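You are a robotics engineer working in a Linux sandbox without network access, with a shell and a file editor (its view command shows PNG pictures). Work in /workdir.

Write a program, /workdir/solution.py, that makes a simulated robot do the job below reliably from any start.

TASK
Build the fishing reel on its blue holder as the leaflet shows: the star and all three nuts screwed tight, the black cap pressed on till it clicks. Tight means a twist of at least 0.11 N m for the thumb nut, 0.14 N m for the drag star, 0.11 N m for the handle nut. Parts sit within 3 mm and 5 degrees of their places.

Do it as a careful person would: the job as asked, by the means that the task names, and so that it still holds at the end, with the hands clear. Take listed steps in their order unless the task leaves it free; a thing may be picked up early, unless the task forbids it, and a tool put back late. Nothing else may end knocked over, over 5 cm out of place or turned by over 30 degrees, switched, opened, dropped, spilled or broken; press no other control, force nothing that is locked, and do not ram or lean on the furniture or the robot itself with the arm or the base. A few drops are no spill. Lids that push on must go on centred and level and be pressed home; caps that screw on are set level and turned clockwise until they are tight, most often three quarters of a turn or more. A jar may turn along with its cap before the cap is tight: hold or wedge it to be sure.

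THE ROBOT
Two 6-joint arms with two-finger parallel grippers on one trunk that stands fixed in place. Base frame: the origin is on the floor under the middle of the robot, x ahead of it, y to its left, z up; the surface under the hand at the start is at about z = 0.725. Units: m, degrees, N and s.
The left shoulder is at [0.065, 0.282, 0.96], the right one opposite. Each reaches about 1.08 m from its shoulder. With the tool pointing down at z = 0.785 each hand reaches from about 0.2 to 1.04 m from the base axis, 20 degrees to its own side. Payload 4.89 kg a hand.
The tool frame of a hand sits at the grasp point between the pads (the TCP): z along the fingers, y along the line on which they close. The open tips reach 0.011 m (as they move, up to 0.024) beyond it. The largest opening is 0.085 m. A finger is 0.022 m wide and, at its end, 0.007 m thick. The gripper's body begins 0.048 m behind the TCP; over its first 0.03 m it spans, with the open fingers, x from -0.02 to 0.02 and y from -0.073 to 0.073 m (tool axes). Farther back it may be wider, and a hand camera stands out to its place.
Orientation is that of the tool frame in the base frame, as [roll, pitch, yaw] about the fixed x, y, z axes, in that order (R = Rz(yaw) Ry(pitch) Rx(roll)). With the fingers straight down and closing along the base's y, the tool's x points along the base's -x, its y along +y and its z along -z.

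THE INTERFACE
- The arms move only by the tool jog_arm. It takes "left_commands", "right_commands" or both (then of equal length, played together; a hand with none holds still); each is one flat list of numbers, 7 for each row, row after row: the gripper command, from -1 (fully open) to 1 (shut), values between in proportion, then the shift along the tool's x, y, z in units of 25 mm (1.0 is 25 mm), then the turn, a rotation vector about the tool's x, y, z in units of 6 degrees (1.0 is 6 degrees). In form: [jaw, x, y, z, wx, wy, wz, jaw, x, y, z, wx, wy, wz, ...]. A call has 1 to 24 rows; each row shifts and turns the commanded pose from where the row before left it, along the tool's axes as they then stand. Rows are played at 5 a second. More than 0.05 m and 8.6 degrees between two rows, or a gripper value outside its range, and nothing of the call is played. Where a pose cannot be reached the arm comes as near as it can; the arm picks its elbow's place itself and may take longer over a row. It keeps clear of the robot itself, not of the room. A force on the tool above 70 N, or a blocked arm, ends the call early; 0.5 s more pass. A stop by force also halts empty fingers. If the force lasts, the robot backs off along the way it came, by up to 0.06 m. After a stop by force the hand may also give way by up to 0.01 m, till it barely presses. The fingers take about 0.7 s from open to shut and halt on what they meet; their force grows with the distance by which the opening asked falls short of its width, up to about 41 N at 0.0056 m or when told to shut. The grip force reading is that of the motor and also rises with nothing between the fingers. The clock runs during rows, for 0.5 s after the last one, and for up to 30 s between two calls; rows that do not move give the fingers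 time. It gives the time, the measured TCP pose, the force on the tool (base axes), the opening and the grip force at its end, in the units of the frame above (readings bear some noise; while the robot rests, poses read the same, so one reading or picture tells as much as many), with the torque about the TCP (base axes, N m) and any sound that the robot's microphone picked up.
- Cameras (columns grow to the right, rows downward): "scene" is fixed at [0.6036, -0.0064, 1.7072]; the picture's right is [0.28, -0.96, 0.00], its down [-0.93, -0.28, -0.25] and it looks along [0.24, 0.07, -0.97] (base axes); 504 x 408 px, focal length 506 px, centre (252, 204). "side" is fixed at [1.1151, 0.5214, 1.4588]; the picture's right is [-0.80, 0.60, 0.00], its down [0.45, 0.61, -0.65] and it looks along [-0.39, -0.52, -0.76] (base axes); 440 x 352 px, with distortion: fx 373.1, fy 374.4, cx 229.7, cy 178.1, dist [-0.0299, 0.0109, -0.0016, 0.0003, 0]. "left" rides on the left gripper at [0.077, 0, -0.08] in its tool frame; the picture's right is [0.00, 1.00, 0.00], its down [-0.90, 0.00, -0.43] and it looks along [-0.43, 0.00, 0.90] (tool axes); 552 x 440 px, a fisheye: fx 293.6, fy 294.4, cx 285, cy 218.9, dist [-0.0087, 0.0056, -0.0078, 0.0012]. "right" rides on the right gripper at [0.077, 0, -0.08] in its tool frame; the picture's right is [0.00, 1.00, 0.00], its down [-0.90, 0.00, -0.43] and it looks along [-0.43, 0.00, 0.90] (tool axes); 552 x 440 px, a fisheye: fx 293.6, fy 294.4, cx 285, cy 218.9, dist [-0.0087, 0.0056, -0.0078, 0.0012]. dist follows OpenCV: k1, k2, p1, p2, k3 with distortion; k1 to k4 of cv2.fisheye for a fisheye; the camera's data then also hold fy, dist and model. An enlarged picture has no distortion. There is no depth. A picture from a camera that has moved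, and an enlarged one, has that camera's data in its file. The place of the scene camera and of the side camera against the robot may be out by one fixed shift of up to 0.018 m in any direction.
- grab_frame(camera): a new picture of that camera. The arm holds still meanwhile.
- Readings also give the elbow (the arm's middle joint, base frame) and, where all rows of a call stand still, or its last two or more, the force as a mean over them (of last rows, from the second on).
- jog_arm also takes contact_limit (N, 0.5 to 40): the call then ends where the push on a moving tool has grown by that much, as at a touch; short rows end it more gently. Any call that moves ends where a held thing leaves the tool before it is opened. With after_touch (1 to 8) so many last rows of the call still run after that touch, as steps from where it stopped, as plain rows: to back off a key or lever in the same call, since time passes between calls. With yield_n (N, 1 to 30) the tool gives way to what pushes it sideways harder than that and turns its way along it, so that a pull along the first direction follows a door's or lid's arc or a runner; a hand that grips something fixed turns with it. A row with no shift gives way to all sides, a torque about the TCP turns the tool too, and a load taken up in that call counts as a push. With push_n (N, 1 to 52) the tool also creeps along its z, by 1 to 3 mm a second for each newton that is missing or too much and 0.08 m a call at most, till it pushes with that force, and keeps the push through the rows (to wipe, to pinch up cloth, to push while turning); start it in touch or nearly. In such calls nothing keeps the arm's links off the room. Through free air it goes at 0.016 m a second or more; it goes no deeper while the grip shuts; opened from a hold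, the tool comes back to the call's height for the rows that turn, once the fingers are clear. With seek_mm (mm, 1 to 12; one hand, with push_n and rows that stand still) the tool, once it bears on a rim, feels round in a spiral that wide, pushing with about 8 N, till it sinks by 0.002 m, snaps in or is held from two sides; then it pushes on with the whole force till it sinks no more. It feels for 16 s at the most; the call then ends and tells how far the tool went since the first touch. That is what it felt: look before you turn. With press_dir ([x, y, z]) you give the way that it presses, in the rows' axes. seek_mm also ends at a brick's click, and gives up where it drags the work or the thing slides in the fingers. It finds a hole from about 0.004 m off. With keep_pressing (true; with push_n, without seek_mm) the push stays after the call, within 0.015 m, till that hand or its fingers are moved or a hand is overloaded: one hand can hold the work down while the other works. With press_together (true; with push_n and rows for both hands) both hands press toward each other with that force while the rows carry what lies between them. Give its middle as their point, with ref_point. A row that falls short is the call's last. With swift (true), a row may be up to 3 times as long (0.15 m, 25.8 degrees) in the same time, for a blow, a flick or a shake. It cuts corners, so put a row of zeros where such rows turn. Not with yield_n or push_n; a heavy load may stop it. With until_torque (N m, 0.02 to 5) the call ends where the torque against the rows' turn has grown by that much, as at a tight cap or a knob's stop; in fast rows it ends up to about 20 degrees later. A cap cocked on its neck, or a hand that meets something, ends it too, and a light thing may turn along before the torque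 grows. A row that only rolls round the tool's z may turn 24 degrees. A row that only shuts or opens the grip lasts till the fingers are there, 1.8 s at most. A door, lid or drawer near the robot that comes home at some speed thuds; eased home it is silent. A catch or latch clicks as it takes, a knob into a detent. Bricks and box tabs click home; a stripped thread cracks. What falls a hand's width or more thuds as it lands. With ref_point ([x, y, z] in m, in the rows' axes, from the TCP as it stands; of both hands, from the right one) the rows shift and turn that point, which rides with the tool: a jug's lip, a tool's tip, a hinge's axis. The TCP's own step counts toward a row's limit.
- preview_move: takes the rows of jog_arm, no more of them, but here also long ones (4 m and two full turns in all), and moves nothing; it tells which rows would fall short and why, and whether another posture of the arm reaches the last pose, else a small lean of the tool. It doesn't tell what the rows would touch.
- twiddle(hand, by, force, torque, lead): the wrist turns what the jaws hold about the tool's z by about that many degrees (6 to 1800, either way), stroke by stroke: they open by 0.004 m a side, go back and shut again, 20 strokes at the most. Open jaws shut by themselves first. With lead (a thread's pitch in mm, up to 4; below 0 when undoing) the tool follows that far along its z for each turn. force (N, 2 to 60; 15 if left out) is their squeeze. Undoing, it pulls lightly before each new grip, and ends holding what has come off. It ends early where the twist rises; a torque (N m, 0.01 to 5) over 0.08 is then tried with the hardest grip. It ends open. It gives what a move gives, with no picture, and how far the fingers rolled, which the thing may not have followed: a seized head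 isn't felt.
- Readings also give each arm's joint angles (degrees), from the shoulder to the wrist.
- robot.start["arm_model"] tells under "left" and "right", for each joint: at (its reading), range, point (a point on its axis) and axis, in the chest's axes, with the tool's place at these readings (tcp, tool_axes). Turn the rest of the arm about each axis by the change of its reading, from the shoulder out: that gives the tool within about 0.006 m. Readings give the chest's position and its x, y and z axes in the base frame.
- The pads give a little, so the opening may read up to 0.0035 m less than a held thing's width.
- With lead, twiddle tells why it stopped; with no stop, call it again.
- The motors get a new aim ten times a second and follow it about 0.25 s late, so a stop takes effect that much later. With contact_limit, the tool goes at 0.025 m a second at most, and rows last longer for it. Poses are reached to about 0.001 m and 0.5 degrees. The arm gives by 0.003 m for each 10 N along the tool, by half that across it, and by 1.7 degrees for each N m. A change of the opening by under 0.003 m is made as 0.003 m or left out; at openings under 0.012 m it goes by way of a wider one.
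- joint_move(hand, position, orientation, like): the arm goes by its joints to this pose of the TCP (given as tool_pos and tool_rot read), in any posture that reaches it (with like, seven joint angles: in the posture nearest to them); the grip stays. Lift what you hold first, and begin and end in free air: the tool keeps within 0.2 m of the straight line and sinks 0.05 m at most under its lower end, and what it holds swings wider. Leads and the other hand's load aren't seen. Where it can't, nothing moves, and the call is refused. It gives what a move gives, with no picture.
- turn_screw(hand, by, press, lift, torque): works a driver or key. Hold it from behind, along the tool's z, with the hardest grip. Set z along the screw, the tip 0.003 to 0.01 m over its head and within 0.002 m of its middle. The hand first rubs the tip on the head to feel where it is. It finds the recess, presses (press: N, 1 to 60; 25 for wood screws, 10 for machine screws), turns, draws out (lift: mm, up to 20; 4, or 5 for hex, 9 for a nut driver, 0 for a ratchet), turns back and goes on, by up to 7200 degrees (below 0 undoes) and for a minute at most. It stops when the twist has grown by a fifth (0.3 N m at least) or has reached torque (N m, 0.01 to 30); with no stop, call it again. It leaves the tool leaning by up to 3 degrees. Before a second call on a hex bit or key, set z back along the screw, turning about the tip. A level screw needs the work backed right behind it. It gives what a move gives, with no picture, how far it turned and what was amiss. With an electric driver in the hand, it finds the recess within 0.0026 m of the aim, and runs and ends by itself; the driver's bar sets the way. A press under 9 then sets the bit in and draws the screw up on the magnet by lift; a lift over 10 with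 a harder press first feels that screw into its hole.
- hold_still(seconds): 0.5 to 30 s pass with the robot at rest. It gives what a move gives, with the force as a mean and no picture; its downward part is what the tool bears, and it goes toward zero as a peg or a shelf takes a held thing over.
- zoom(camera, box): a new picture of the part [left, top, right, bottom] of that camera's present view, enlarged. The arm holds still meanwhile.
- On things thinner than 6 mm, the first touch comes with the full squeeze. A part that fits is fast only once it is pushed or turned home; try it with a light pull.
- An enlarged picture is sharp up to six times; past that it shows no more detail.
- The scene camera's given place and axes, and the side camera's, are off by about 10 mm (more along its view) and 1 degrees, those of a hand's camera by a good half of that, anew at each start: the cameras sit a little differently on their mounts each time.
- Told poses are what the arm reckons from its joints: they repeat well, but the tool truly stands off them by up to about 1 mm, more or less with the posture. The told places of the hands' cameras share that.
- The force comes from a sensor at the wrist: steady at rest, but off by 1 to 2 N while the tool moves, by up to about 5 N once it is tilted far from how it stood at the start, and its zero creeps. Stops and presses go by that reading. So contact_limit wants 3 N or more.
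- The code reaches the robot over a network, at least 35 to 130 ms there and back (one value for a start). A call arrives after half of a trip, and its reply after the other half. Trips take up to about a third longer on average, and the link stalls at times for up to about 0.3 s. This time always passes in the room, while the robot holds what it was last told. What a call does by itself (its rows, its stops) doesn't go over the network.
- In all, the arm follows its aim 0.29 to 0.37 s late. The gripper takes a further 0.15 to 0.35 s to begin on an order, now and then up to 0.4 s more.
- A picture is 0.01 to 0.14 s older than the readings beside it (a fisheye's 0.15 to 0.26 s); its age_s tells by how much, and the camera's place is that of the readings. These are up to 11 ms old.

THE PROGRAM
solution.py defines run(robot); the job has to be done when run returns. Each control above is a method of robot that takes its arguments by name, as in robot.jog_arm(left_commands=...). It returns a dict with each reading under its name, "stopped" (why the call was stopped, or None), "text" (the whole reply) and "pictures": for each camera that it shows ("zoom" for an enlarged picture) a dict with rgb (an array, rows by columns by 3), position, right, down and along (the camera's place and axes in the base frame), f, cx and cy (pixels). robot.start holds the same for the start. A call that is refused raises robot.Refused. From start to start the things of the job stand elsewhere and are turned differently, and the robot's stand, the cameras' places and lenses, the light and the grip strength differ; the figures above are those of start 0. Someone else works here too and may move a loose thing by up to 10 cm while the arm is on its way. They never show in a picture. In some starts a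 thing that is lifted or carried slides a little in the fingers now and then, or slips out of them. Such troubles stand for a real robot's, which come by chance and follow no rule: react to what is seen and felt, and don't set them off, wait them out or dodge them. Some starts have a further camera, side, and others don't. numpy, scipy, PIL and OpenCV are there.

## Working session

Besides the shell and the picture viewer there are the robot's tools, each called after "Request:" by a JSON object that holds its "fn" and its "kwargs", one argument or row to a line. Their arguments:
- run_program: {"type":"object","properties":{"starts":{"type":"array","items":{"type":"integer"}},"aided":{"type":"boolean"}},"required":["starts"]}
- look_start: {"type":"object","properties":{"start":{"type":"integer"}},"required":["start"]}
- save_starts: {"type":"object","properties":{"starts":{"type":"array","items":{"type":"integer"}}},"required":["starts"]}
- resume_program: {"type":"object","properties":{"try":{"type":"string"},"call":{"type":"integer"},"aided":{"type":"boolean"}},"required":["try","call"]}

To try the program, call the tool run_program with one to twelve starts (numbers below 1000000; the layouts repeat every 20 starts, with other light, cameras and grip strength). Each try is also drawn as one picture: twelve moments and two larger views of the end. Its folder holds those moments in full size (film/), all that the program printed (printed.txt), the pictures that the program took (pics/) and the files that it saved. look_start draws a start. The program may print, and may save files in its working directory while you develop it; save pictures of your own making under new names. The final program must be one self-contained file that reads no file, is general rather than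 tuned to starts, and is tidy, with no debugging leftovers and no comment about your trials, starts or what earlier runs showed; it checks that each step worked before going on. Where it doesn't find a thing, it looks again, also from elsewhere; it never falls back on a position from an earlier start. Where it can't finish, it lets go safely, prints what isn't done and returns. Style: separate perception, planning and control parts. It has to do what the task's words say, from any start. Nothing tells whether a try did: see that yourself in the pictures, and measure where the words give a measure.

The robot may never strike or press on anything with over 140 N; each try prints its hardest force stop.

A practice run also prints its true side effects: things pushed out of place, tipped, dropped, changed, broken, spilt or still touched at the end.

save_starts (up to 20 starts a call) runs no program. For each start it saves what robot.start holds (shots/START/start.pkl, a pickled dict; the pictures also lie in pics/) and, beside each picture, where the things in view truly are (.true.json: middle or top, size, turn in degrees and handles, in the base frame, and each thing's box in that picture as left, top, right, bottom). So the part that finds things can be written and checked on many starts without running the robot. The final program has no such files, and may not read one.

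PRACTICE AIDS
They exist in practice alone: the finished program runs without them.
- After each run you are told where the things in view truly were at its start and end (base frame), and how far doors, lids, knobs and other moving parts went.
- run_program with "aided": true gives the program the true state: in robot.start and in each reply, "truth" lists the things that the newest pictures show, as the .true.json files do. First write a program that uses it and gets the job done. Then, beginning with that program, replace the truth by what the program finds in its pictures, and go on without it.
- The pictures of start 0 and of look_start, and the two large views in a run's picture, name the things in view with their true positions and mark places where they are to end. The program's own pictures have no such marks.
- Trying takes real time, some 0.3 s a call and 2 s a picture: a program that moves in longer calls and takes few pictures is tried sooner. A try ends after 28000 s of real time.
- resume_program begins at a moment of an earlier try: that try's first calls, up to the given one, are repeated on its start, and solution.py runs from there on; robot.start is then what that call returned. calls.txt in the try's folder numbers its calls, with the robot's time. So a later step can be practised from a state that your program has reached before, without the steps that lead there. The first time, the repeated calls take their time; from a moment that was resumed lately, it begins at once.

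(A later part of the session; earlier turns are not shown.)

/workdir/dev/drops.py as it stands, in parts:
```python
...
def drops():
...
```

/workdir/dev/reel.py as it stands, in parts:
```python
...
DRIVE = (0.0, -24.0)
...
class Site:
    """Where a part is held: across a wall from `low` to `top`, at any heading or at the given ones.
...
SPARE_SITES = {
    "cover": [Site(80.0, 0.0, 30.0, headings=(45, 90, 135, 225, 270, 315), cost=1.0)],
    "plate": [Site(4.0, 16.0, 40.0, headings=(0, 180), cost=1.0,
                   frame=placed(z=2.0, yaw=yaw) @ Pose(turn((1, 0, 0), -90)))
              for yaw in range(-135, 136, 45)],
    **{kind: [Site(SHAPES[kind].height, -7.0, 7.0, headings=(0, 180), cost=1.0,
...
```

```bash
cd /workdir/runs; grep -H "set_down\|anyhow\|Step " 02[0235]_start*/printed.txt | cut -c1-190 | head -120
```

```text
020_start40/printed.txt:[441 t662 874s] set_down cover right lean 12>12 tilt 0>0 at [880. -80. 737.]
020_start40/printed.txt:[1063 t1573 7394s] Step 12, thumb nut: the thumb nut is not tight on its seat
020_start44/printed.txt:[950 t1385 6440s] Step 12, thumb nut: the thumb nut is not tight on its seat
020_start45/printed.txt:[77 t116 156s] set_down handle nut right lean 0>0 tilt 0>0 at [ 730. -100.  737.]
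020_start45/printed.txt:[432 t642 852s] Step 10, sleeve: the sleeve is not where it was
020_start45/printed.txt:[461 t663 883s] anyhow sleeve views[458, 461] s=0.80 foot [781.  98. 737.] at [781.  99. 747.] tilt 0 cpu 6
020_start45/printed.txt:[1161 t1682 7498s] Step 12, thumb nut: the thumb nut is not tight on its seat
020_start47/printed.txt:[1026 t1498 4928s] Step 15, star: the part has shifted in the fingers
020_start47/printed.txt:[1047 t1530 5041s] Step 15, star: the part has shifted in the fingers
020_start47/printed.txt:[1068 t1562 5146s] Step 15, star: the part has shifted in the fingers
020_start47/printed.txt:[1090 t1596 5257s] Step 15, star: the part has shifted in the fingers
020_start47/printed.txt:[1112 t1629 5366s] Step 15, star: the part has shifted in the fingers
020_start47/printed.txt:[1133 t1661 5472s] Step 15, star: the part has shifted in the fingers
020_start47/printed.txt:[1155 t1694 5569s] Step 15, star: the part has shifted in the fingers
020_start47/printed.txt:[1176 t1726 5663s] Step 15, star: the part has shifted in the fingers
020_start47/printed.txt:[1197 t1758 5765s] Step 15, star: the part has shifted in the fingers
020_start49/printed.txt:[985 t1437 8166s] Step 12, thumb nut: the thumb nut is not tight on its seat
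020_start51/printed.txt:[72 t117 150s] set_down handle nut right lean 0>0 tilt 0>0 at [ 730. -150.  737.]
020_start51/printed.txt:[469 t702 928s] Step 11, cover: nothing is between the fingers
020_start51/printed.txt:[493 t721 971s] anyhow cover views[490, 493] s=0.74 foot [ 853. -232.  737.] at [ 858. -243.  757.] tilt 0 cpu 25
020_start51/printed.txt:[500 t757 1003s] anyhow star views[498, 500] s=0.58 foot [878. 374. 785.] at [887. 398. 821.] tilt 73 cpu 8
020_start51/printed.txt:[1140 t1658 5877s] Step 15, star: the star cannot be taken as it lies
020_start51/printed.txt:[1163 t1677 5907s] anyhow star views[1161, 1163] s=0.57 foot [878. 374. 785.] at [889. 393. 809.] tilt 73 cpu 9
020_start51/printed.txt:[1168 t1692 5928s] anyhow star views[1166, 1168] s=0.40 foot [917. 374. 785.] at [922. 398. 786.] tilt 73 cpu 8
020_start51/printed.txt:[1182 t1721 5960s] anyhow star views[1179, 1182] s=0.16 foot [670.  96. 737.] at [680.  96. 739.] tilt 0 cpu 7
020_start51/printed.txt:[1199 t1760 6002s] anyhow star views[1197, 1199] s=0.18 foot [675. 209. 737.] at [680. 221. 739.] tilt 0 cpu 8
020_start51/printed.txt:[1210 t1784 6030s] anyhow star views[1208, 1210] s=0.72 foot [ 765. -244.  737.] at [ 760. -255.  746.] tilt 0 cpu 7
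020_start51/printed.txt:[1210 t1784 6031s] Step 15, star: the star cannot be taken as it lies
020_start51/printed.txt:[1233 t1809 6063s] anyhow star views[1231, 1233] s=0.59 foot [878. 374. 785.] at [888. 399. 821.] tilt 73 cpu 8
020_start51/printed.txt:[1233 t1809 6063s] Step 15, star: the star cannot be taken as it lies
020_start51/printed.txt:[1256 t1833 6097s] anyhow star views[1254, 1256] s=0.55 foot [878. 374. 785.] at [887. 398. 821.] tilt 73 cpu 10
020_start51/printed.txt:[1262 t1850 6119s] anyhow star views[1259, 1262] s=0.40 foot [917. 374. 785.] at [920. 397. 790.] tilt 73 cpu 10
020_start51/printed.txt:[1277 t1881 6152s] anyhow star views[1274, 1277] s=0.16 foot [672.  95. 737.] at [680.  96. 739.] tilt 0 cpu 9
020_start51/printed.txt:[1295 t1923 6196s] anyhow star views[1292, 1295] s=0.19 foot [673. 211. 737.] at [680. 221. 739.] tilt 0 cpu 9
020_start51/printed.txt:[1306 t1948 6225s] anyhow star views[1304, 1306] s=0.73 foot [ 765. -244.  737.] at [ 761. -255.  746.] tilt 0 cpu 8
020_start51/printed.txt:[1306 t1948 6226s] Step 15, star: the star cannot be taken as it lies
020_start51/printed.txt:[1329 t1973 6258s] anyhow star views[1327, 1329] s=0.58 foot [878. 374. 785.] at [885. 391. 818.] tilt 73 cpu 8
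020_start51/printed.txt:[1335 t1989 6278s] anyhow star views[1332, 1335] s=0.40 foot [917. 374. 785.] at [922. 398. 786.] tilt 73 cpu 8
020_start51/printed.txt:[1346 t2013 6305s] anyhow star views[1344, 1346] s=0.72 foot [ 756. -255.  737.] at [ 760. -255.  746.] tilt 0 cpu 7
020_start51/printed.txt:[1346 t2013 6306s] Step 15, star: the star cannot be taken as it lies
020_start51/printed.txt:[1370 t2038 6338s] anyhow star views[1367, 1370] s=0.52 foot [878. 374. 785.] at [883. 399. 834.] tilt 73 cpu 8
020_start51/printed.txt:[1376 t2054 6358s] anyhow star views[1374, 1376] s=0.42 foot [917. 374. 785.] at [917. 383. 786.] tilt 74 cpu 7
020_start51/printed.txt:[1388 t2078 6383s] anyhow star views[1385, 1388] s=0.74 foot [ 757. -258.  737.] at [ 760. -255.  746.] tilt 0 cpu 7
020_start51/printed.txt:[1388 t2078 6384s] Step 15, star: the star cannot be taken as it lies
020_start51/printed.txt:[1412 t2103 6413s] anyhow star views[1409, 1412] s=0.60 foot [878. 374. 785.] at [888. 399. 821.] tilt 73 cpu 8
020_start51/printed.txt:[1418 t2118 6433s] anyhow star views[1415, 1418] s=0.40 foot [917. 374. 785.] at [922. 398. 785.] tilt 73 cpu 8
020_start51/printed.txt:[1430 t2142 6457s] anyhow star views[1427, 1430] s=0.73 foot [ 753. -255.  737.] at [ 761. -255.  745.] tilt 0 cpu 7
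020_start51/printed.txt:[1430 t2142 6458s] Step 15, star: the star cannot be taken as it lies
020_start51/printed.txt:[1453 t2167 6491s] anyhow star views[1451, 1453] s=0.50 foot [878. 374. 785.] at [884. 399. 831.] tilt 73 cpu 10
020_start51/printed.txt:[1459 t2184 6512s] anyhow star views[1456, 1459] s=0.39 foot [917. 374. 785.] at [924. 399. 785.] tilt 70 cpu 10
020_start51/printed.txt:[1471 t2211 6542s] anyhow star views[1468, 1471] s=0.73 foot [ 756. -254.  737.] at [ 760. -255.  746.] tilt 0 cpu 11
020_start51/printed.txt:[1481 t2233 6569s] anyhow star views[1478, 1481] s=0.73 foot [ 760. -256.  737.] at [ 760. -255.  746.] tilt 0 cpu 11
020_start51/printed.txt:[1494 t2267 6607s] anyhow star views[1491, 1494] s=0.72 foot [ 770. -259.  737.] at [ 761. -255.  746.] tilt 0 cpu 9
020_start51/printed.txt:[1504 t2288 6634s] anyhow star views[1501, 1504] s=0.73 foot [ 765. -244.  737.] at [ 760. -255.  746.] tilt 0 cpu 9
020_start51/printed.txt:[1514 t2312 6665s] anyhow star views[1512, 1514] s=0.17 foot [672. 208. 737.] at [680. 221. 739.] tilt 0 cpu 10
020_start51/printed.txt:[1528 t2342 6700s] anyhow star views[1525, 1528] s=0.21 foot [671.  96. 737.] at [679.  94. 757.] tilt 70 cpu 8
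020_start51/printed.txt:[1533 t2362 6714s] Step 15, star: no star is in sight
020_start51/printed.txt:[1553 t2376 6741s] anyhow star views[1551, 1553] s=0.59 foot [878. 374. 785.] at [888. 398. 820.] tilt 73 cpu 10
020_start51/printed.txt:[1560 t2394 6765s] anyhow star views[1557, 1560] s=0.39 foot [917. 374. 785.] at [922. 403. 785.] tilt 73 cpu 10
020_start51/printed.txt:[1572 t2421 6798s] anyhow star views[1569, 1572] s=0.74 foot [ 755. -256.  737.] at [ 760. -255.  746.] tilt 0 cpu 11
020_start51/printed.txt:[1572 t2421 6799s] Step 15, star: the star cannot be taken as it lies
020_start54/printed.txt:[85 t127 171s] Step 1, spool: nothing is between the fingers
020_start54/printed.txt:[111 t148 205s] anyhow spool views[109, 111] s=0.69 foot [1026.  160.  725.] at [1030.  159.  755.] tilt 91 cpu 10
020_start54/printed.txt:[111 t148 207s] Step 1, spool: the spool cannot be taken as it lies
020_start54/printed.txt:[137 t179 251s] anyhow spool views[135, 137] s=0.69 foot [1026.  160.  725.] at [1030.  159.  755.] tilt 91 cpu 10
020_start54/printed.txt:[137 t179 253s] Step 1, spool: the spool cannot be taken as it lies
020_start54/printed.txt:[164 t212 296s] anyhow spool views[161, 164] s=0.70 foot [1026.  160.  725.] at [1030.  159.  755.] tilt 91 cpu 11
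020_start54/printed.txt:[164 t212 298s] Step 1, spool: the spool cannot be taken as it lies
020_start54/printed.txt:[190 t243 341s] anyhow spool views[188, 190] s=0.69 foot [1026.  160.  725.] at [1030.  159.  755.] tilt 91 cpu 10
020_start54/printed.txt:[190 t243 343s] Step 1, spool: the spool cannot be taken as it lies
020_start54/printed.txt:[216 t275 389s] anyhow spool views[214, 216] s=0.70 foot [1026.  160.  725.] at [1030.  159.  755.] tilt 91 cpu 10
020_start54/printed.txt:[222 t293 416s] anyhow spool views[219, 222] s=0.21 foot [1052.  450.  785.] at [1087.  478.  794.] tilt 117 cpu 10
020_start54/printed.txt:[232 t315 446s] anyhow spool views[229, 232] s=0.69 foot [992. 153. 737.] at [1030.  159.  755.] tilt 91 cpu 9
020_start54/printed.txt:[244 t350 480s] anyhow spool views[242, 244] s=0.68 foot [1040.  146.  725.] at [1031.  159.  755.] tilt 91 cpu 8
020_start54/printed.txt:[265 t384 506s] Step 1, spool: no spool is in sight
020_start54/printed.txt:[288 t402 534s] anyhow spool views[286, 288] s=0.70 foot [1031.  160.  725.] at [1030.  159.  755.] tilt 91 cpu 8
020_start54/printed.txt:[294 t418 555s] anyhow spool views[291, 294] s=0.20 foot [1052.  450.  785.] at [1089.  471.  803.] tilt 63 cpu 8
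020_start54/printed.txt:[303 t437 582s] anyhow spool views[301, 303] s=0.68 foot [991. 156. 737.] at [1030.  159.  756.] tilt 91 cpu 8
020_start54/printed.txt:[315 t469 615s] anyhow spool views[313, 315] s=0.67 foot [1036.  144.  725.] at [1030.  159.  755.] tilt 91 cpu 9
020_start54/printed.txt:[337 t505 641s] Step 1, spool: no spool is in sight
020_start57/printed.txt:[1082 t1498 6863s] Step 12, thumb nut: the thumb nut is not tight on its seat
020_start57/printed.txt:[1304 t1810 8187s] Step 14, cap: the cap is not where it was
020_start57/printed.txt:[1333 t1832 8213s] anyhow cap views[1330, 1333] s=0.57 foot [ 971. -301.  725.] at [ 973. -301.  737.] tilt 90 cpu 8
020_start57/printed.txt:[1347 t1862 8235s] set_down cap right lean 12>12 tilt 90>90 at [ 776. -235.  749.]
020_start57/printed.txt:[1363 t1883 8275s] anyhow cap views[1360, 1363] s=0.68 foot [ 780. -240.  737.] at [ 780. -238.  749.] tilt 90 cpu 8
020_start57/printed.txt:[1377 t1913 8303s] set_down cap right lean 60>18 tilt 90>12 at [ 779. -230.  739.]
020_start57/printed.txt:[1392 t1934 8366s] anyhow cap views[1390, 1392] s=0.71 foot [ 781. -230.  737.] at [ 779. -230.  744.] tilt 0 cpu 8
020_start59/printed.txt:[187 t277 326s] Step 4, pinion: nothing is between the fingers
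020_start59/printed.txt:[213 t298 357s] anyhow pinion views[211, 213] s=0.80 foot [853. 155. 737.] at [852. 154. 744.] tilt 0 cpu 5
020_start59/printed.txt:[1306 t1824 8270s] Step 13, thumb nut: the thumb nut is not tight on its seat
022_start81/printed.txt:[74 t92 159s] anyhow sleeve views[72, 74] s=0.40 foot [ 845. -125.  779.] at [ 847. -119.  785.] tilt 75 cpu 6
022_start81/printed.txt:[81 t105 184s] anyhow sleeve views[78, 81] s=0.29 foot [ 844. -151.  768.] at [ 844. -149.  788.] tilt 37 cpu 6
022_start81/printed.txt:[96 t138 227s] set_down thumb nut right lean 0>0 tilt 0>0 at [ 730. -110.  737.]
022_start81/printed.txt:[438 t608 1070s] Step 10, sleeve: no sleeve is in sight
022_start81/printed.txt:[467 t635 1120s] anyhow sleeve views[465, 467] s=0.39 foot [ 844. -125.  779.] at [ 846. -117.  791.] tilt 9 cpu 7
022_start81/printed.txt:[475 t657 1151s] anyhow sleeve views[472, 475] s=0.39 foot [874.   4. 737.] at [891.  11. 747.] tilt 57 cpu 6
022_start81/printed.txt:[481 t671 1172s] anyhow sleeve views[478, 481] s=0.70 foot [930.  27. 740.] at [934.  13. 743.] tilt 61 cpu 6
022_start81/printed.txt:[481 t671 1172s] Step 10, sleeve: the sleeve cannot be taken as it lies
022_start81/printed.txt:[503 t695 1209s] anyhow sleeve views[501, 503] s=0.39 foot [ 845. -125.  779.] at [ 846. -117.  790.] tilt 9 cpu 7
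022_start81/printed.txt:[511 t717 1239s] anyhow sleeve views[508, 511] s=0.32 foot [874.   4. 737.] at [887.  13. 752.] tilt 57 cpu 6
022_start81/printed.txt:[516 t730 1260s] anyhow sleeve views[514, 516] s=0.70 foot [930.  27. 740.] at [934.  13. 744.] tilt 60 cpu 6
022_start81/printed.txt:[516 t730 1260s] Step 10, sleeve: the sleeve cannot be taken as it lies
022_start81/printed.txt:[539 t754 1302s] anyhow sleeve views[536, 539] s=0.40 foot [ 845. -125.  779.] at [ 846. -118.  789.] tilt 6 cpu 7
022_start81/printed.txt:[547 t775 1328s] anyhow sleeve views[544, 547] s=0.29 foot [874.   4. 737.] at [891.  21. 744.] tilt 56 cpu 6
022_start81/printed.txt:[552 t788 1348s] anyhow sleeve views[550, 552] s=0.71 foot [930.  27. 740.] at [934.  13. 744.] tilt 60 cpu 6
022_start81/printed.txt:[552 t788 1348s] Step 10, sleeve: the sleeve cannot be taken as it lies
022_start81/printed.txt:[574 t811 1386s] anyhow sleeve views[572, 574] s=0.38 foot [ 844. -125.  779.] at [ 846. -117.  790.] tilt 6 cpu 7
022_start81/printed.txt:[582 t831 1413s] anyhow sleeve views[579, 582] s=0.30 foot [874.   4. 737.] at [889.  14. 749.] tilt 57 cpu 6
022_start81/printed.txt:[587 t843 1433s] anyhow sleeve views[585, 587] s=0.68 foot [930.  27. 740.] at [934.  13. 743.] tilt 61 cpu 6
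022_start81/printed.txt:[587 t843 1433s] Step 10, sleeve: the sleeve cannot be taken as it lies
022_start81/printed.txt:[609 t866 1471s] anyhow sleeve views[607, 609] s=0.40 foot [ 845. -125.  779.] at [ 846. -118.  789.] tilt 6 cpu 6
022_start81/printed.txt:[617 t886 1496s] anyhow sleeve views[614, 617] s=0.41 foot [874.   4. 737.] at [892.   2. 744.] tilt 58 cpu 5
022_start81/printed.txt:[622 t898 1514s] anyhow sleeve views[620, 622] s=0.68 foot [930.  27. 740.] at [934.  12. 743.] tilt 60 cpu 5
022_start81/printed.txt:[629 t912 1536s] anyhow sleeve views[626, 629] s=0.28 foot [692. -59. 737.] at [688. -61. 743.] tilt 90 cpu 6
022_start81/printed.txt:[635 t926 1556s] anyhow sleeve views[632, 635] s=0.42 foot [934. 227. 740.] at [941. 220. 758.] tilt 91 cpu 5
022_start81/printed.txt:[642 t944 1583s] anyhow sleeve views[640, 642] s=0.00 foot [790.  -0. 813.] at [794.  -4. 804.] tilt 24 cpu 10
022_start81/printed.txt:[654 t971 1618s] anyhow sleeve views[651, 654] s=0.51 foot [933. 226. 725.] at [927. 220. 714.] tilt 79 cpu 5
022_start81/printed.txt:[666 t994 1646s] anyhow sleeve views[663, 666] s=0.44 foot [ 928. -180.  742.] at [ 931. -170.  752.] tilt 90 cpu 5
022_start81/printed.txt:[676 t1011 1670s] anyhow sleeve views[673, 676] s=0.25 foot [690. -54. 737.] at [692. -57. 743.] tilt 90 cpu 5
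022_start81/printed.txt:[688 t1034 1699s] anyhow sleeve views[685, 688] s=0.27 foot [690. -58. 737.] at [687. -53. 746.] tilt 90 cpu 6
```

```bash
cd /workdir/dev; cat drops.py; cat exp8.py; cat vis.py
```

```text
from vis import *
def drops():
    out=[]
    for d in sorted(glob.glob('/workdir/runs/019_*')):
        f=open(d+'/drops.pk','rb')
        while True:
            try: x=pickle.load(f)
            except EOFError: break
            x['run']=d; x['s']=d[-2:]; x['c']=np.array(x['truth']['centre'])*1e3; out.append(x)
    return out
def V(x,n): return loadv(f"{x['run']}/v/{n:04d}.pk")
if __name__=='__main__':
    ims=[]
    for x in drops():
        if x['kind'] in sys.argv[1].split(',') and x['views']:
            ims.append(draw(V(x,x['views'][-1]),[],size=250,crop=(x['c'],SHAPES[x['kind']].radius*2.4+15),text=f"{x['s']} {x['kind']} t{x['truth']['tilt']}"))
    sheet(ims,6)
# drop test: pictures of fallen parts
from harness import *
import random
def main(robot):
    STATE['limit']=2400; J=Job(robot); J.prepare(); B=J.bench; rnd=random.Random(int(os.getcwd().split('start')[-1])); steps=list(LEAFLET); rnd.shuffle(steps); done=[]; kinds=[]
    for step in steps:
        if step.kind in kinds and 'washer' in step.kind: continue
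        kinds.append(step.kind)
        part=next((p for p in B.loose if p.kind==step.kind and p not in done),None)
        if not part: continue
        done.append(part)
        try:
            carry=plan_fitting(B,part,step)
            if not carry: continue
            hand=J.call(carry.side,carry.site.width+PLAY); J.locate(hand,part,part.body.pose@carry.grasp); carry=plan_fitting(B,part,step,[hand.side])
            if not carry: continue
            J.take(hand,part,carry); J.lift(); relief,skin=B.relief(part),J.load.skin()
            poses=route(hand.side,hand.aim,cleared(hand.side,carry.goal@J.load.grasp,skin,relief,12.),skin,relief,True)
            poses=poses[:max(3,int(len(poses)*rnd.uniform(0.55,0.95)))]; poses=[p.raised(min(20,8*i)) for i,p in enumerate(poses)]
            hand.play(poses[:-3]); hand.held=None; hand.asked=carry.site.width+8; hand.play(poses[-3:]); J.load.follow(); at=part.body.middle; J.load=None
        except Trouble as e:
            say('trouble',e); J.load=None
            for h in J.hands.values(): J.let_go(h)
            continue
        hand.move(hand.aim.raised(15)); v=J.scan(); 
        tr=[(T,t) for k,T,t in vis.truth(robot.grab_frame(camera='scene').get('truth')) if k==part.kind]
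        oth=[p.body.middle for p in B.loose if p.kind==part.kind and p is not part]
        tr=[t for T,t in tr if all(np.linalg.norm(np.array(t['centre'])*1e3-o)>8 for o in oth)]
        if part.kind=='handle nut':
            S=Survey(v,B.board); tint=S.tint({'blue':1})*~silhouette(v,[B.holder.body],4)*silhouette(v,[B.board],50); px=S.spots(tint,8,1); tr=[dict(centre=v.on_level(px[0],745)[0]/1e3,tilt=-1,yaw=0)] if len(px) else []
        if not tr: say('GONE',part.kind,at); B.loose.remove(part); continue
        t=tr[0]; c=np.array(t['centre'])*1e3; r=SHAPES[part.kind].radius
        say('DROP',part.kind,'from',np.round(at-B.board.pose.p),'to',np.round(c-B.board.pose.p),'tilt',t['tilt'])
        known=[(KIND.get(id(b.shape)),b.pose.R,b.pose.p) for b in B.bodies(part)]
        part.body=Body(Shape([rod(0.8*r,-0.8*r,0.8*r)]),placed(*c)); ns=[]
        if c[2]>700:
            try:
                side,tool=plan_overlook(c,B.relief()); h=J.call(side,60.0); ns=[w.n for w in J.look_twice(h,Pose(tool_axes(0,0),c).raised(r+12) if stretch(side,Pose(tool_axes(0,0),c).raised(60))[0]>4 else Pose(tool_axes(0,20),c).raised(r+12),part,12.0)]
            except Exception as e: say('nolook',e)
        else: B.loose.remove(part)
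        with open('drops.pk','ab') as f: pickle.dump(dict(kind=part.kind,truth=t,scan=v.n,views=ns,known=known,board=B.board.pose.p),f)
        dump(J,'first') if len(done)==1 else None
def run(robot): guarded(main,robot)
import sys,pickle,glob,os,time; sys.path.insert(0,'/workdir/dev')
from reel import *
np.set_printoptions(suppress=True,precision=2,linewidth=200)
NAME={'braid spool':'spool','drive plate':'plate','pinion':'pinion','ratchet wheel':'ratchet','main gear':'gear','carbon washer':'carbon washer','steel washer':'steel washer','spacer sleeve':'sleeve','side cover':'cover','crank handle':'crank','thumb nut':'thumb nut','spool cap':'cap','drag star':'star'}
def load(f):
    d=pickle.load(open(f if f.endswith('.pkl') else f+'.pkl','rb')); p=d['pic']
    C=np.array([p['right'],p['down'],p['along']]).T; u,_,vt=np.linalg.svd(C); d['tool']=Pose(u@vt@CAMERA_MOUNT.R.T,d['p']); d['name']=f; return d
def view(d,M=CAMERA_MOUNT):
    p=d['pic']; return View(p['rgb'],p['f'],(p['cx'],p['cy']),d['tool']@M,[fingers_in_view(d['tool'],d['width'])])
def truth(tr):
    tr=tr['things'] if isinstance(tr,dict) else tr or []; out=[]
    for t in tr:
        k=NAME[t['name']]; T=placed(t['centre'][0]*1e3,t['centre'][1]*1e3,t['foot_top_z'][0]*1e3,t['yaw']+90)
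        if k in('plate','cover'): T=T@placed(0,3.5,0)
        out.append((k,T,t))
    return out
def draw(v,bodies,others=(),size=552,crop=None,up=1,col=(0,255,0),text=''):
    im=np.ascontiguousarray(v.rgb[...,::-1]); o=np.zeros(2)
    if crop is not None:
        c=v.project(crop[0]); h=crop[1]*v.scale(crop[0])/2; s=size/(2*h); o=c-h
    else: s=size/max(im.shape[:2])
    im=cv2.warpAffine(im,np.array([[s,0,-o[0]*s],[0,s,-o[1]*s]]),(size,size),flags=cv2.INTER_CUBIC)
    for b in bodies:
        c=Contour(v,b,[x for x in list(others)+list(bodies) if x is not b])
        for u in (c.pixels-o)*s: cv2.circle(im,(int(u[0]*16),int(u[1]*16)),14,col,-1,cv2.LINE_AA,4)
    im=np.ascontiguousarray(im[::-1,::-1]); cv2.putText(im,text,(3,14),0,0.5,(0,255,255),1); return im
def sheet(ims,cols,f='/workdir/tmp/m.png'):
    ims=list(ims)+[np.zeros_like(ims[0])]*(-len(ims)%cols)
    cv2.imwrite(f,np.vstack([np.hstack(ims[i:i+cols]) for i in range(0,len(ims),cols)]))
def delta(q): return CAMERA_MOUNT@Pose(Rotation.from_rotvec(q[3:6]/1e3).as_matrix(),q[:3])
def washer_mount(run,side,verbose=False):
    f=f'{run}/mount_{side}.pk'
    if os.path.exists(f) and not verbose: return delta(pickle.load(open(f,'rb')))
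    ds=[load(f'{run}/c_{side}_{i}') for i in range(5)]
    W=min((T for k,T,_ in truth(ds[0]['truth']) if k=='carbon washer'),key=lambda T:T.p[1]).p; W=np.array([*np.round(W[:2]/2)*2,745.0])
    q=np.zeros(6)
    for it in range(2):
        obs=[]
        for d in ds:
            v=view(d,delta(q)); b=Body(SHAPES['carbon washer'],placed(*W))
            if it==0: s,b=search([v],b,[],np.c_[grid(14,14,step=0.5),np.zeros(57*57)]); s,b=refine([v],b,[],[5,5,5,.01,.01,.01],slack=1.5)
            s,b=refine([v],b,[],[5,5,5,.01,.01,.01]); obs.append((d,v.camera.inverse()(b.pose.p),s))
        def res(x):
            r=[x[:3]/8,x[3:6]/15,(x[6:]-W)/[2,2,0.5]]
            for d,c,s in obs:
                e=(d['tool']@delta(x)).inverse()(x[6:])-c; n=unit(c); r+=[(e-n*(e@n))/0.2,[e@n/0.8]]
            return np.concatenate(r)
        o=least_squares(res,np.r_[q,W]); q=o.x[:6]
    if verbose: print(run[-8:],side,q,'W',o.x[6:]-W,'rms',np.sqrt(np.mean(o.fun[9:]**2)).round(2),np.array([s for _,_,s in obs]))
    pickle.dump(q,open(f,'wb')); return delta(q)
def loadv(f):
    d=pickle.load(open(f,'rb')); rgb=cv2.imdecode(d['png'],1); cam=Pose(*d['camera'])
    hand=[fingers_in_view(Pose(*d['tool']),d['width'])] if d['tool'] is not None else []
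    v=View(rgb,d['f'],d['centre'],cam,hand,valid=np.uint8(rgb.any(2)) if d['side']=='scene' else None); v.n=int(os.path.basename(f)[:4]); v.side=d['side']
    if hand: v.tool=Pose(*d['tool'])
    return v
def scan016(s):
    run=f'/workdir/runs/016_start{s}'; v=loadv(sorted(glob.glob(run+'/v/*.pk'))[0]); tr=[(k,Pose(R,p),t) for k,R,p,t in pickle.load(open(run+'/truth.pk','rb'))]
    H=pickle.load(open(run+'/mount_left.pk','rb'))[3]; return v,tr,placed(*(np.round((H[:2]-(790,0))/50)*50+(790,0)),737)
S016=(20,21,23,25,27,28,31,34,36,126)
def pkview(d,n):
    x=pickle.load(open(f'{d}/v/{n:04d}.pk','rb')); rgb=cv2.imdecode(x['png'],1)
    return View(rgb,x['f'],x['centre'],Pose(*x['camera']),[fingers_in_view(Pose(*x['tool']),x['width'])] if x['tool'] else [],valid=None if x['tool'] else np.uint8(rgb.max(2)>0))
def pks(f):
    f=open(f,'rb'); out=[]
    while True:
        try: out.append(pickle.load(f))
        except EOFError: return out
def bench_of(f):
    d=pickle.load(open(f,'rb')); B=Bench(Pose(*d['board'])); mk=lambda k,R,p:Part(k,Body(SHAPES.get(k,HOLDER),Pose(R,p)))
    B.holder=mk(*d['holder']); B.loose=[mk(*a) for a in d['loose']]; B.fitted=[mk(*a) for a in d['fitted']]; B.pegs=[Body(PEG,placed(*p)) for p in d['pegs']]; B.ground=Relief(np.float32(cv2.imdecode(d['ground'],-1))/10)
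    b=pickle.load(open(sorted(glob.glob(os.path.dirname(f)+'/state_*_0.pk'))[0],'rb')).get('backdrop')
    if b: B.backdrop=View(cv2.imdecode(b['png'],1),b['f'],b['centre'],Pose(*b['camera']),valid=cv2.imdecode(b['valid'],-1))
    return B
```

```bash
cd /workdir/dev; grep -H "set_down\|Step " ../runs/02[35]_start*/printed.txt | cut -c9-150 | head -40; python3 - <<'E'
from drops import *
import collections
D=collections.defaultdict(list)
for x in drops(): D[x['kind']].append(x['truth']['tilt'])
for k,v in D.items(): print(k,v)
E
```

```text
023_start101/printed.txt:[453 t633 1140s] Step 11, cover: nothing is between the fingers
023_start108/printed.txt:[437 t623 1146s] set_down cover right lean 8>24 tilt 15>0 at [ 740. -310.  737.]
023_start110/printed.txt:[78 t114 154s] set_down thumb nut right lean 3>3 tilt 0>0 at [ 690. -210.  737.]
023_start112/printed.txt:[68 t112 152s] set_down thumb nut right lean 3>3 tilt 0>0 at [ 730. -120.  737.]
023_start113/printed.txt:[548 t786 1705s] Step 12, thumb nut: the thumb nut is not tight on its seat
023_start113/printed.txt:[586 t846 2006s] Step 12, thumb nut: the thumb nut is not tight on its seat
023_start113/printed.txt:[648 t964 2765s] Step 12, thumb nut: the thumb nut is not tight on its seat
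023_start114/printed.txt:[182 t251 390s] Step 4, pinion: the pinion is not where it was
023_start115/printed.txt:[201 t293 468s] Step 4, pinion: the pinion does not sit in its place
023_start116/printed.txt:[73 t114 165s] Step 1, spool: the part has shifted in the fingers
023_start116/printed.txt:[74 t114 167s] set_down spool left lean 18>18 tilt 0>0 at [930.  50. 735.]
023_start116/printed.txt:[479 t661 1128s] set_down cover right lean 12>12 tilt 0>0 at [ 840. -170.  737.]
025_start120/printed.txt:[435 t674 1064s] set_down cover right lean 12>12 tilt 0>0 at [880. -80. 737.]
025_start120/printed.txt:[592 t924 1918s] Step 12, thumb nut: the left arm did not get there: out of reach
025_start122/printed.txt:[64 t106 174s] Step 1, spool: the spool is not where it was
025_start127/printed.txt:[401 t590 984s] Step 10, sleeve: the sleeve is not where it was
025_start133/printed.txt:[162 t251 370s] Step 3, ratchet: the ratchet does not sit in its place
025_start133/printed.txt:[166 t258 389s] Step 3, ratchet: the ratchet cannot be taken as it lies
025_start133/printed.txt:[944 t1390 3873s] Step 16, crank: the crank is not where it was
025_start134/printed.txt:[1153 t1617 5245s] Step 16, crank: the crank is not where it was
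025_start136/printed.txt:[188 t286 393s] Step 4, pinion: the pinion is not where it was
025_start136/printed.txt:[491 t724 1110s] set_down cover right lean 12>12 tilt 0>0 at [ 840. -170.  737.]
025_start137/printed.txt:[749 t1093 2942s] Step 14, cap: the cap is not where it was
025_start137/printed.txt:[796 t1148 3015s] set_down cap right lean 12>12 tilt 90>90 at [ 773. -241.  749.]
025_start137/printed.txt:[826 t1199 3117s] set_down cap right lean 30>48 tilt 90>12 at [ 779. -240.  739.]
025_start137/printed.txt:[1035 t1520 4430s] Step 16, crank: nothing is between the fingers
steel washer [0, 7, 0, 163, 0, 0, 34, 9]
handle nut [-1, -1, -1, -1, -1, -1]
sleeve [0, 90, 90, 0, 0]
spool [154, 90, 90, 0, 90, 153]
plate [109, 129, 40, 103, 97, 38, 119, 5]
star [11, 0, 16, 11, 65, 22, 24]
ratchet [162, 0, 0, 0, 90, 0, 180]
thumb nut [0, 90, 0, 0, 90, 90, 0, 90, 90, 180, 180, 0, 90, 0]
pinion [90, 90, 180, 90, 90, 90, 0]
carbon washer [0, 0, 0, 180, 29, 0, 0, 25, 171]
gear [177, 0, 0, 0, 0, 0, 0, 0, 0]
cover [47, 8, 21, 21, 0, 8, 175, 180]
cap [180, 180, 180, 0, 180, 0, 0]
crank [0, 89, 90, 0, 90, 90, 53]
```

```bash
cd /workdir/dev; cat > t_r4.py <<'E'
import t_right, sys, reel
from t_right import *
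SPARE_SITES['plate'].append(Site(9.5, 36.0, 61.0, at=DRIVE, cost=0.1))
t_right.KINDS=['plate']
if __name__=='__main__':
    with mp.Pool(2) as P: R=[r for r in P.map(one,[1,9,11,14,23,24,25,27,28,29,31,33,37,38],1) if r]
    for ok,o,k in R: print(ok,o)
E
time python3 t_r4.py
```

```text
False 1 L5 plate at [ 35. 111.] t106 foot 29: cpu 1
True 9 L1 plate at [ 63. 179.] t130 foot 163: [l w10 4>4 t130 c2.9] [l w10 64>-50 t16 c2.3] cpu 10
False 11 L16 plate at [87. 60.] t106 foot 129: cpu 1
True 14 L11 plate at [-111.  107.] t130 foot 33: [l w10 -58>56 t16 c2.8] cpu 3
True 23 L19 plate at [ 59. 100.] t130 foot 12: [l w10 -34>64 t32 c3.5] cpu 2
True 24 L2 plate at [ 57. 194.] t130 foot 169: [l w10 4>4 t130 c2.9] [l w10 64>-50 t16 c2.3] cpu 10
True 25 L4 plate at [-26. -77.] t130 foot -23: [r w10 64>-50 t16 c2.8] cpu 3
True 27 L19 plate at [ 87. 119.] t130 foot -137: [l w10 31>-70 t32 c4.0] cpu 2
False 28 L1 plate at [  16. -118.] t106 foot -127: cpu 1
True 29 L19 plate at [-96.  58.] t130 foot 33: [l w10 64>-50 t16 c2.6] cpu 3
True 31 L18 plate at [ 17. 202.] t130 foot -15: [l w10 -46>68 t16 c2.8] cpu 3
True 33 L7 plate at [-13. 119.] t130 foot 47: [l w10 65>-50 t16 c2.9] cpu 2
True 37 L15 plate at [-43. -97.] t130 foot -61: [r w10 28>-70 t32 c4.4] cpu 2
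True 38 L1 plate at [ 38. 186.] t130 foot -17: [l w10 -46>68 t16 c2.9] cpu 3
real	0m26.439s
user	0m50.587s
sys	0m0.388s
```

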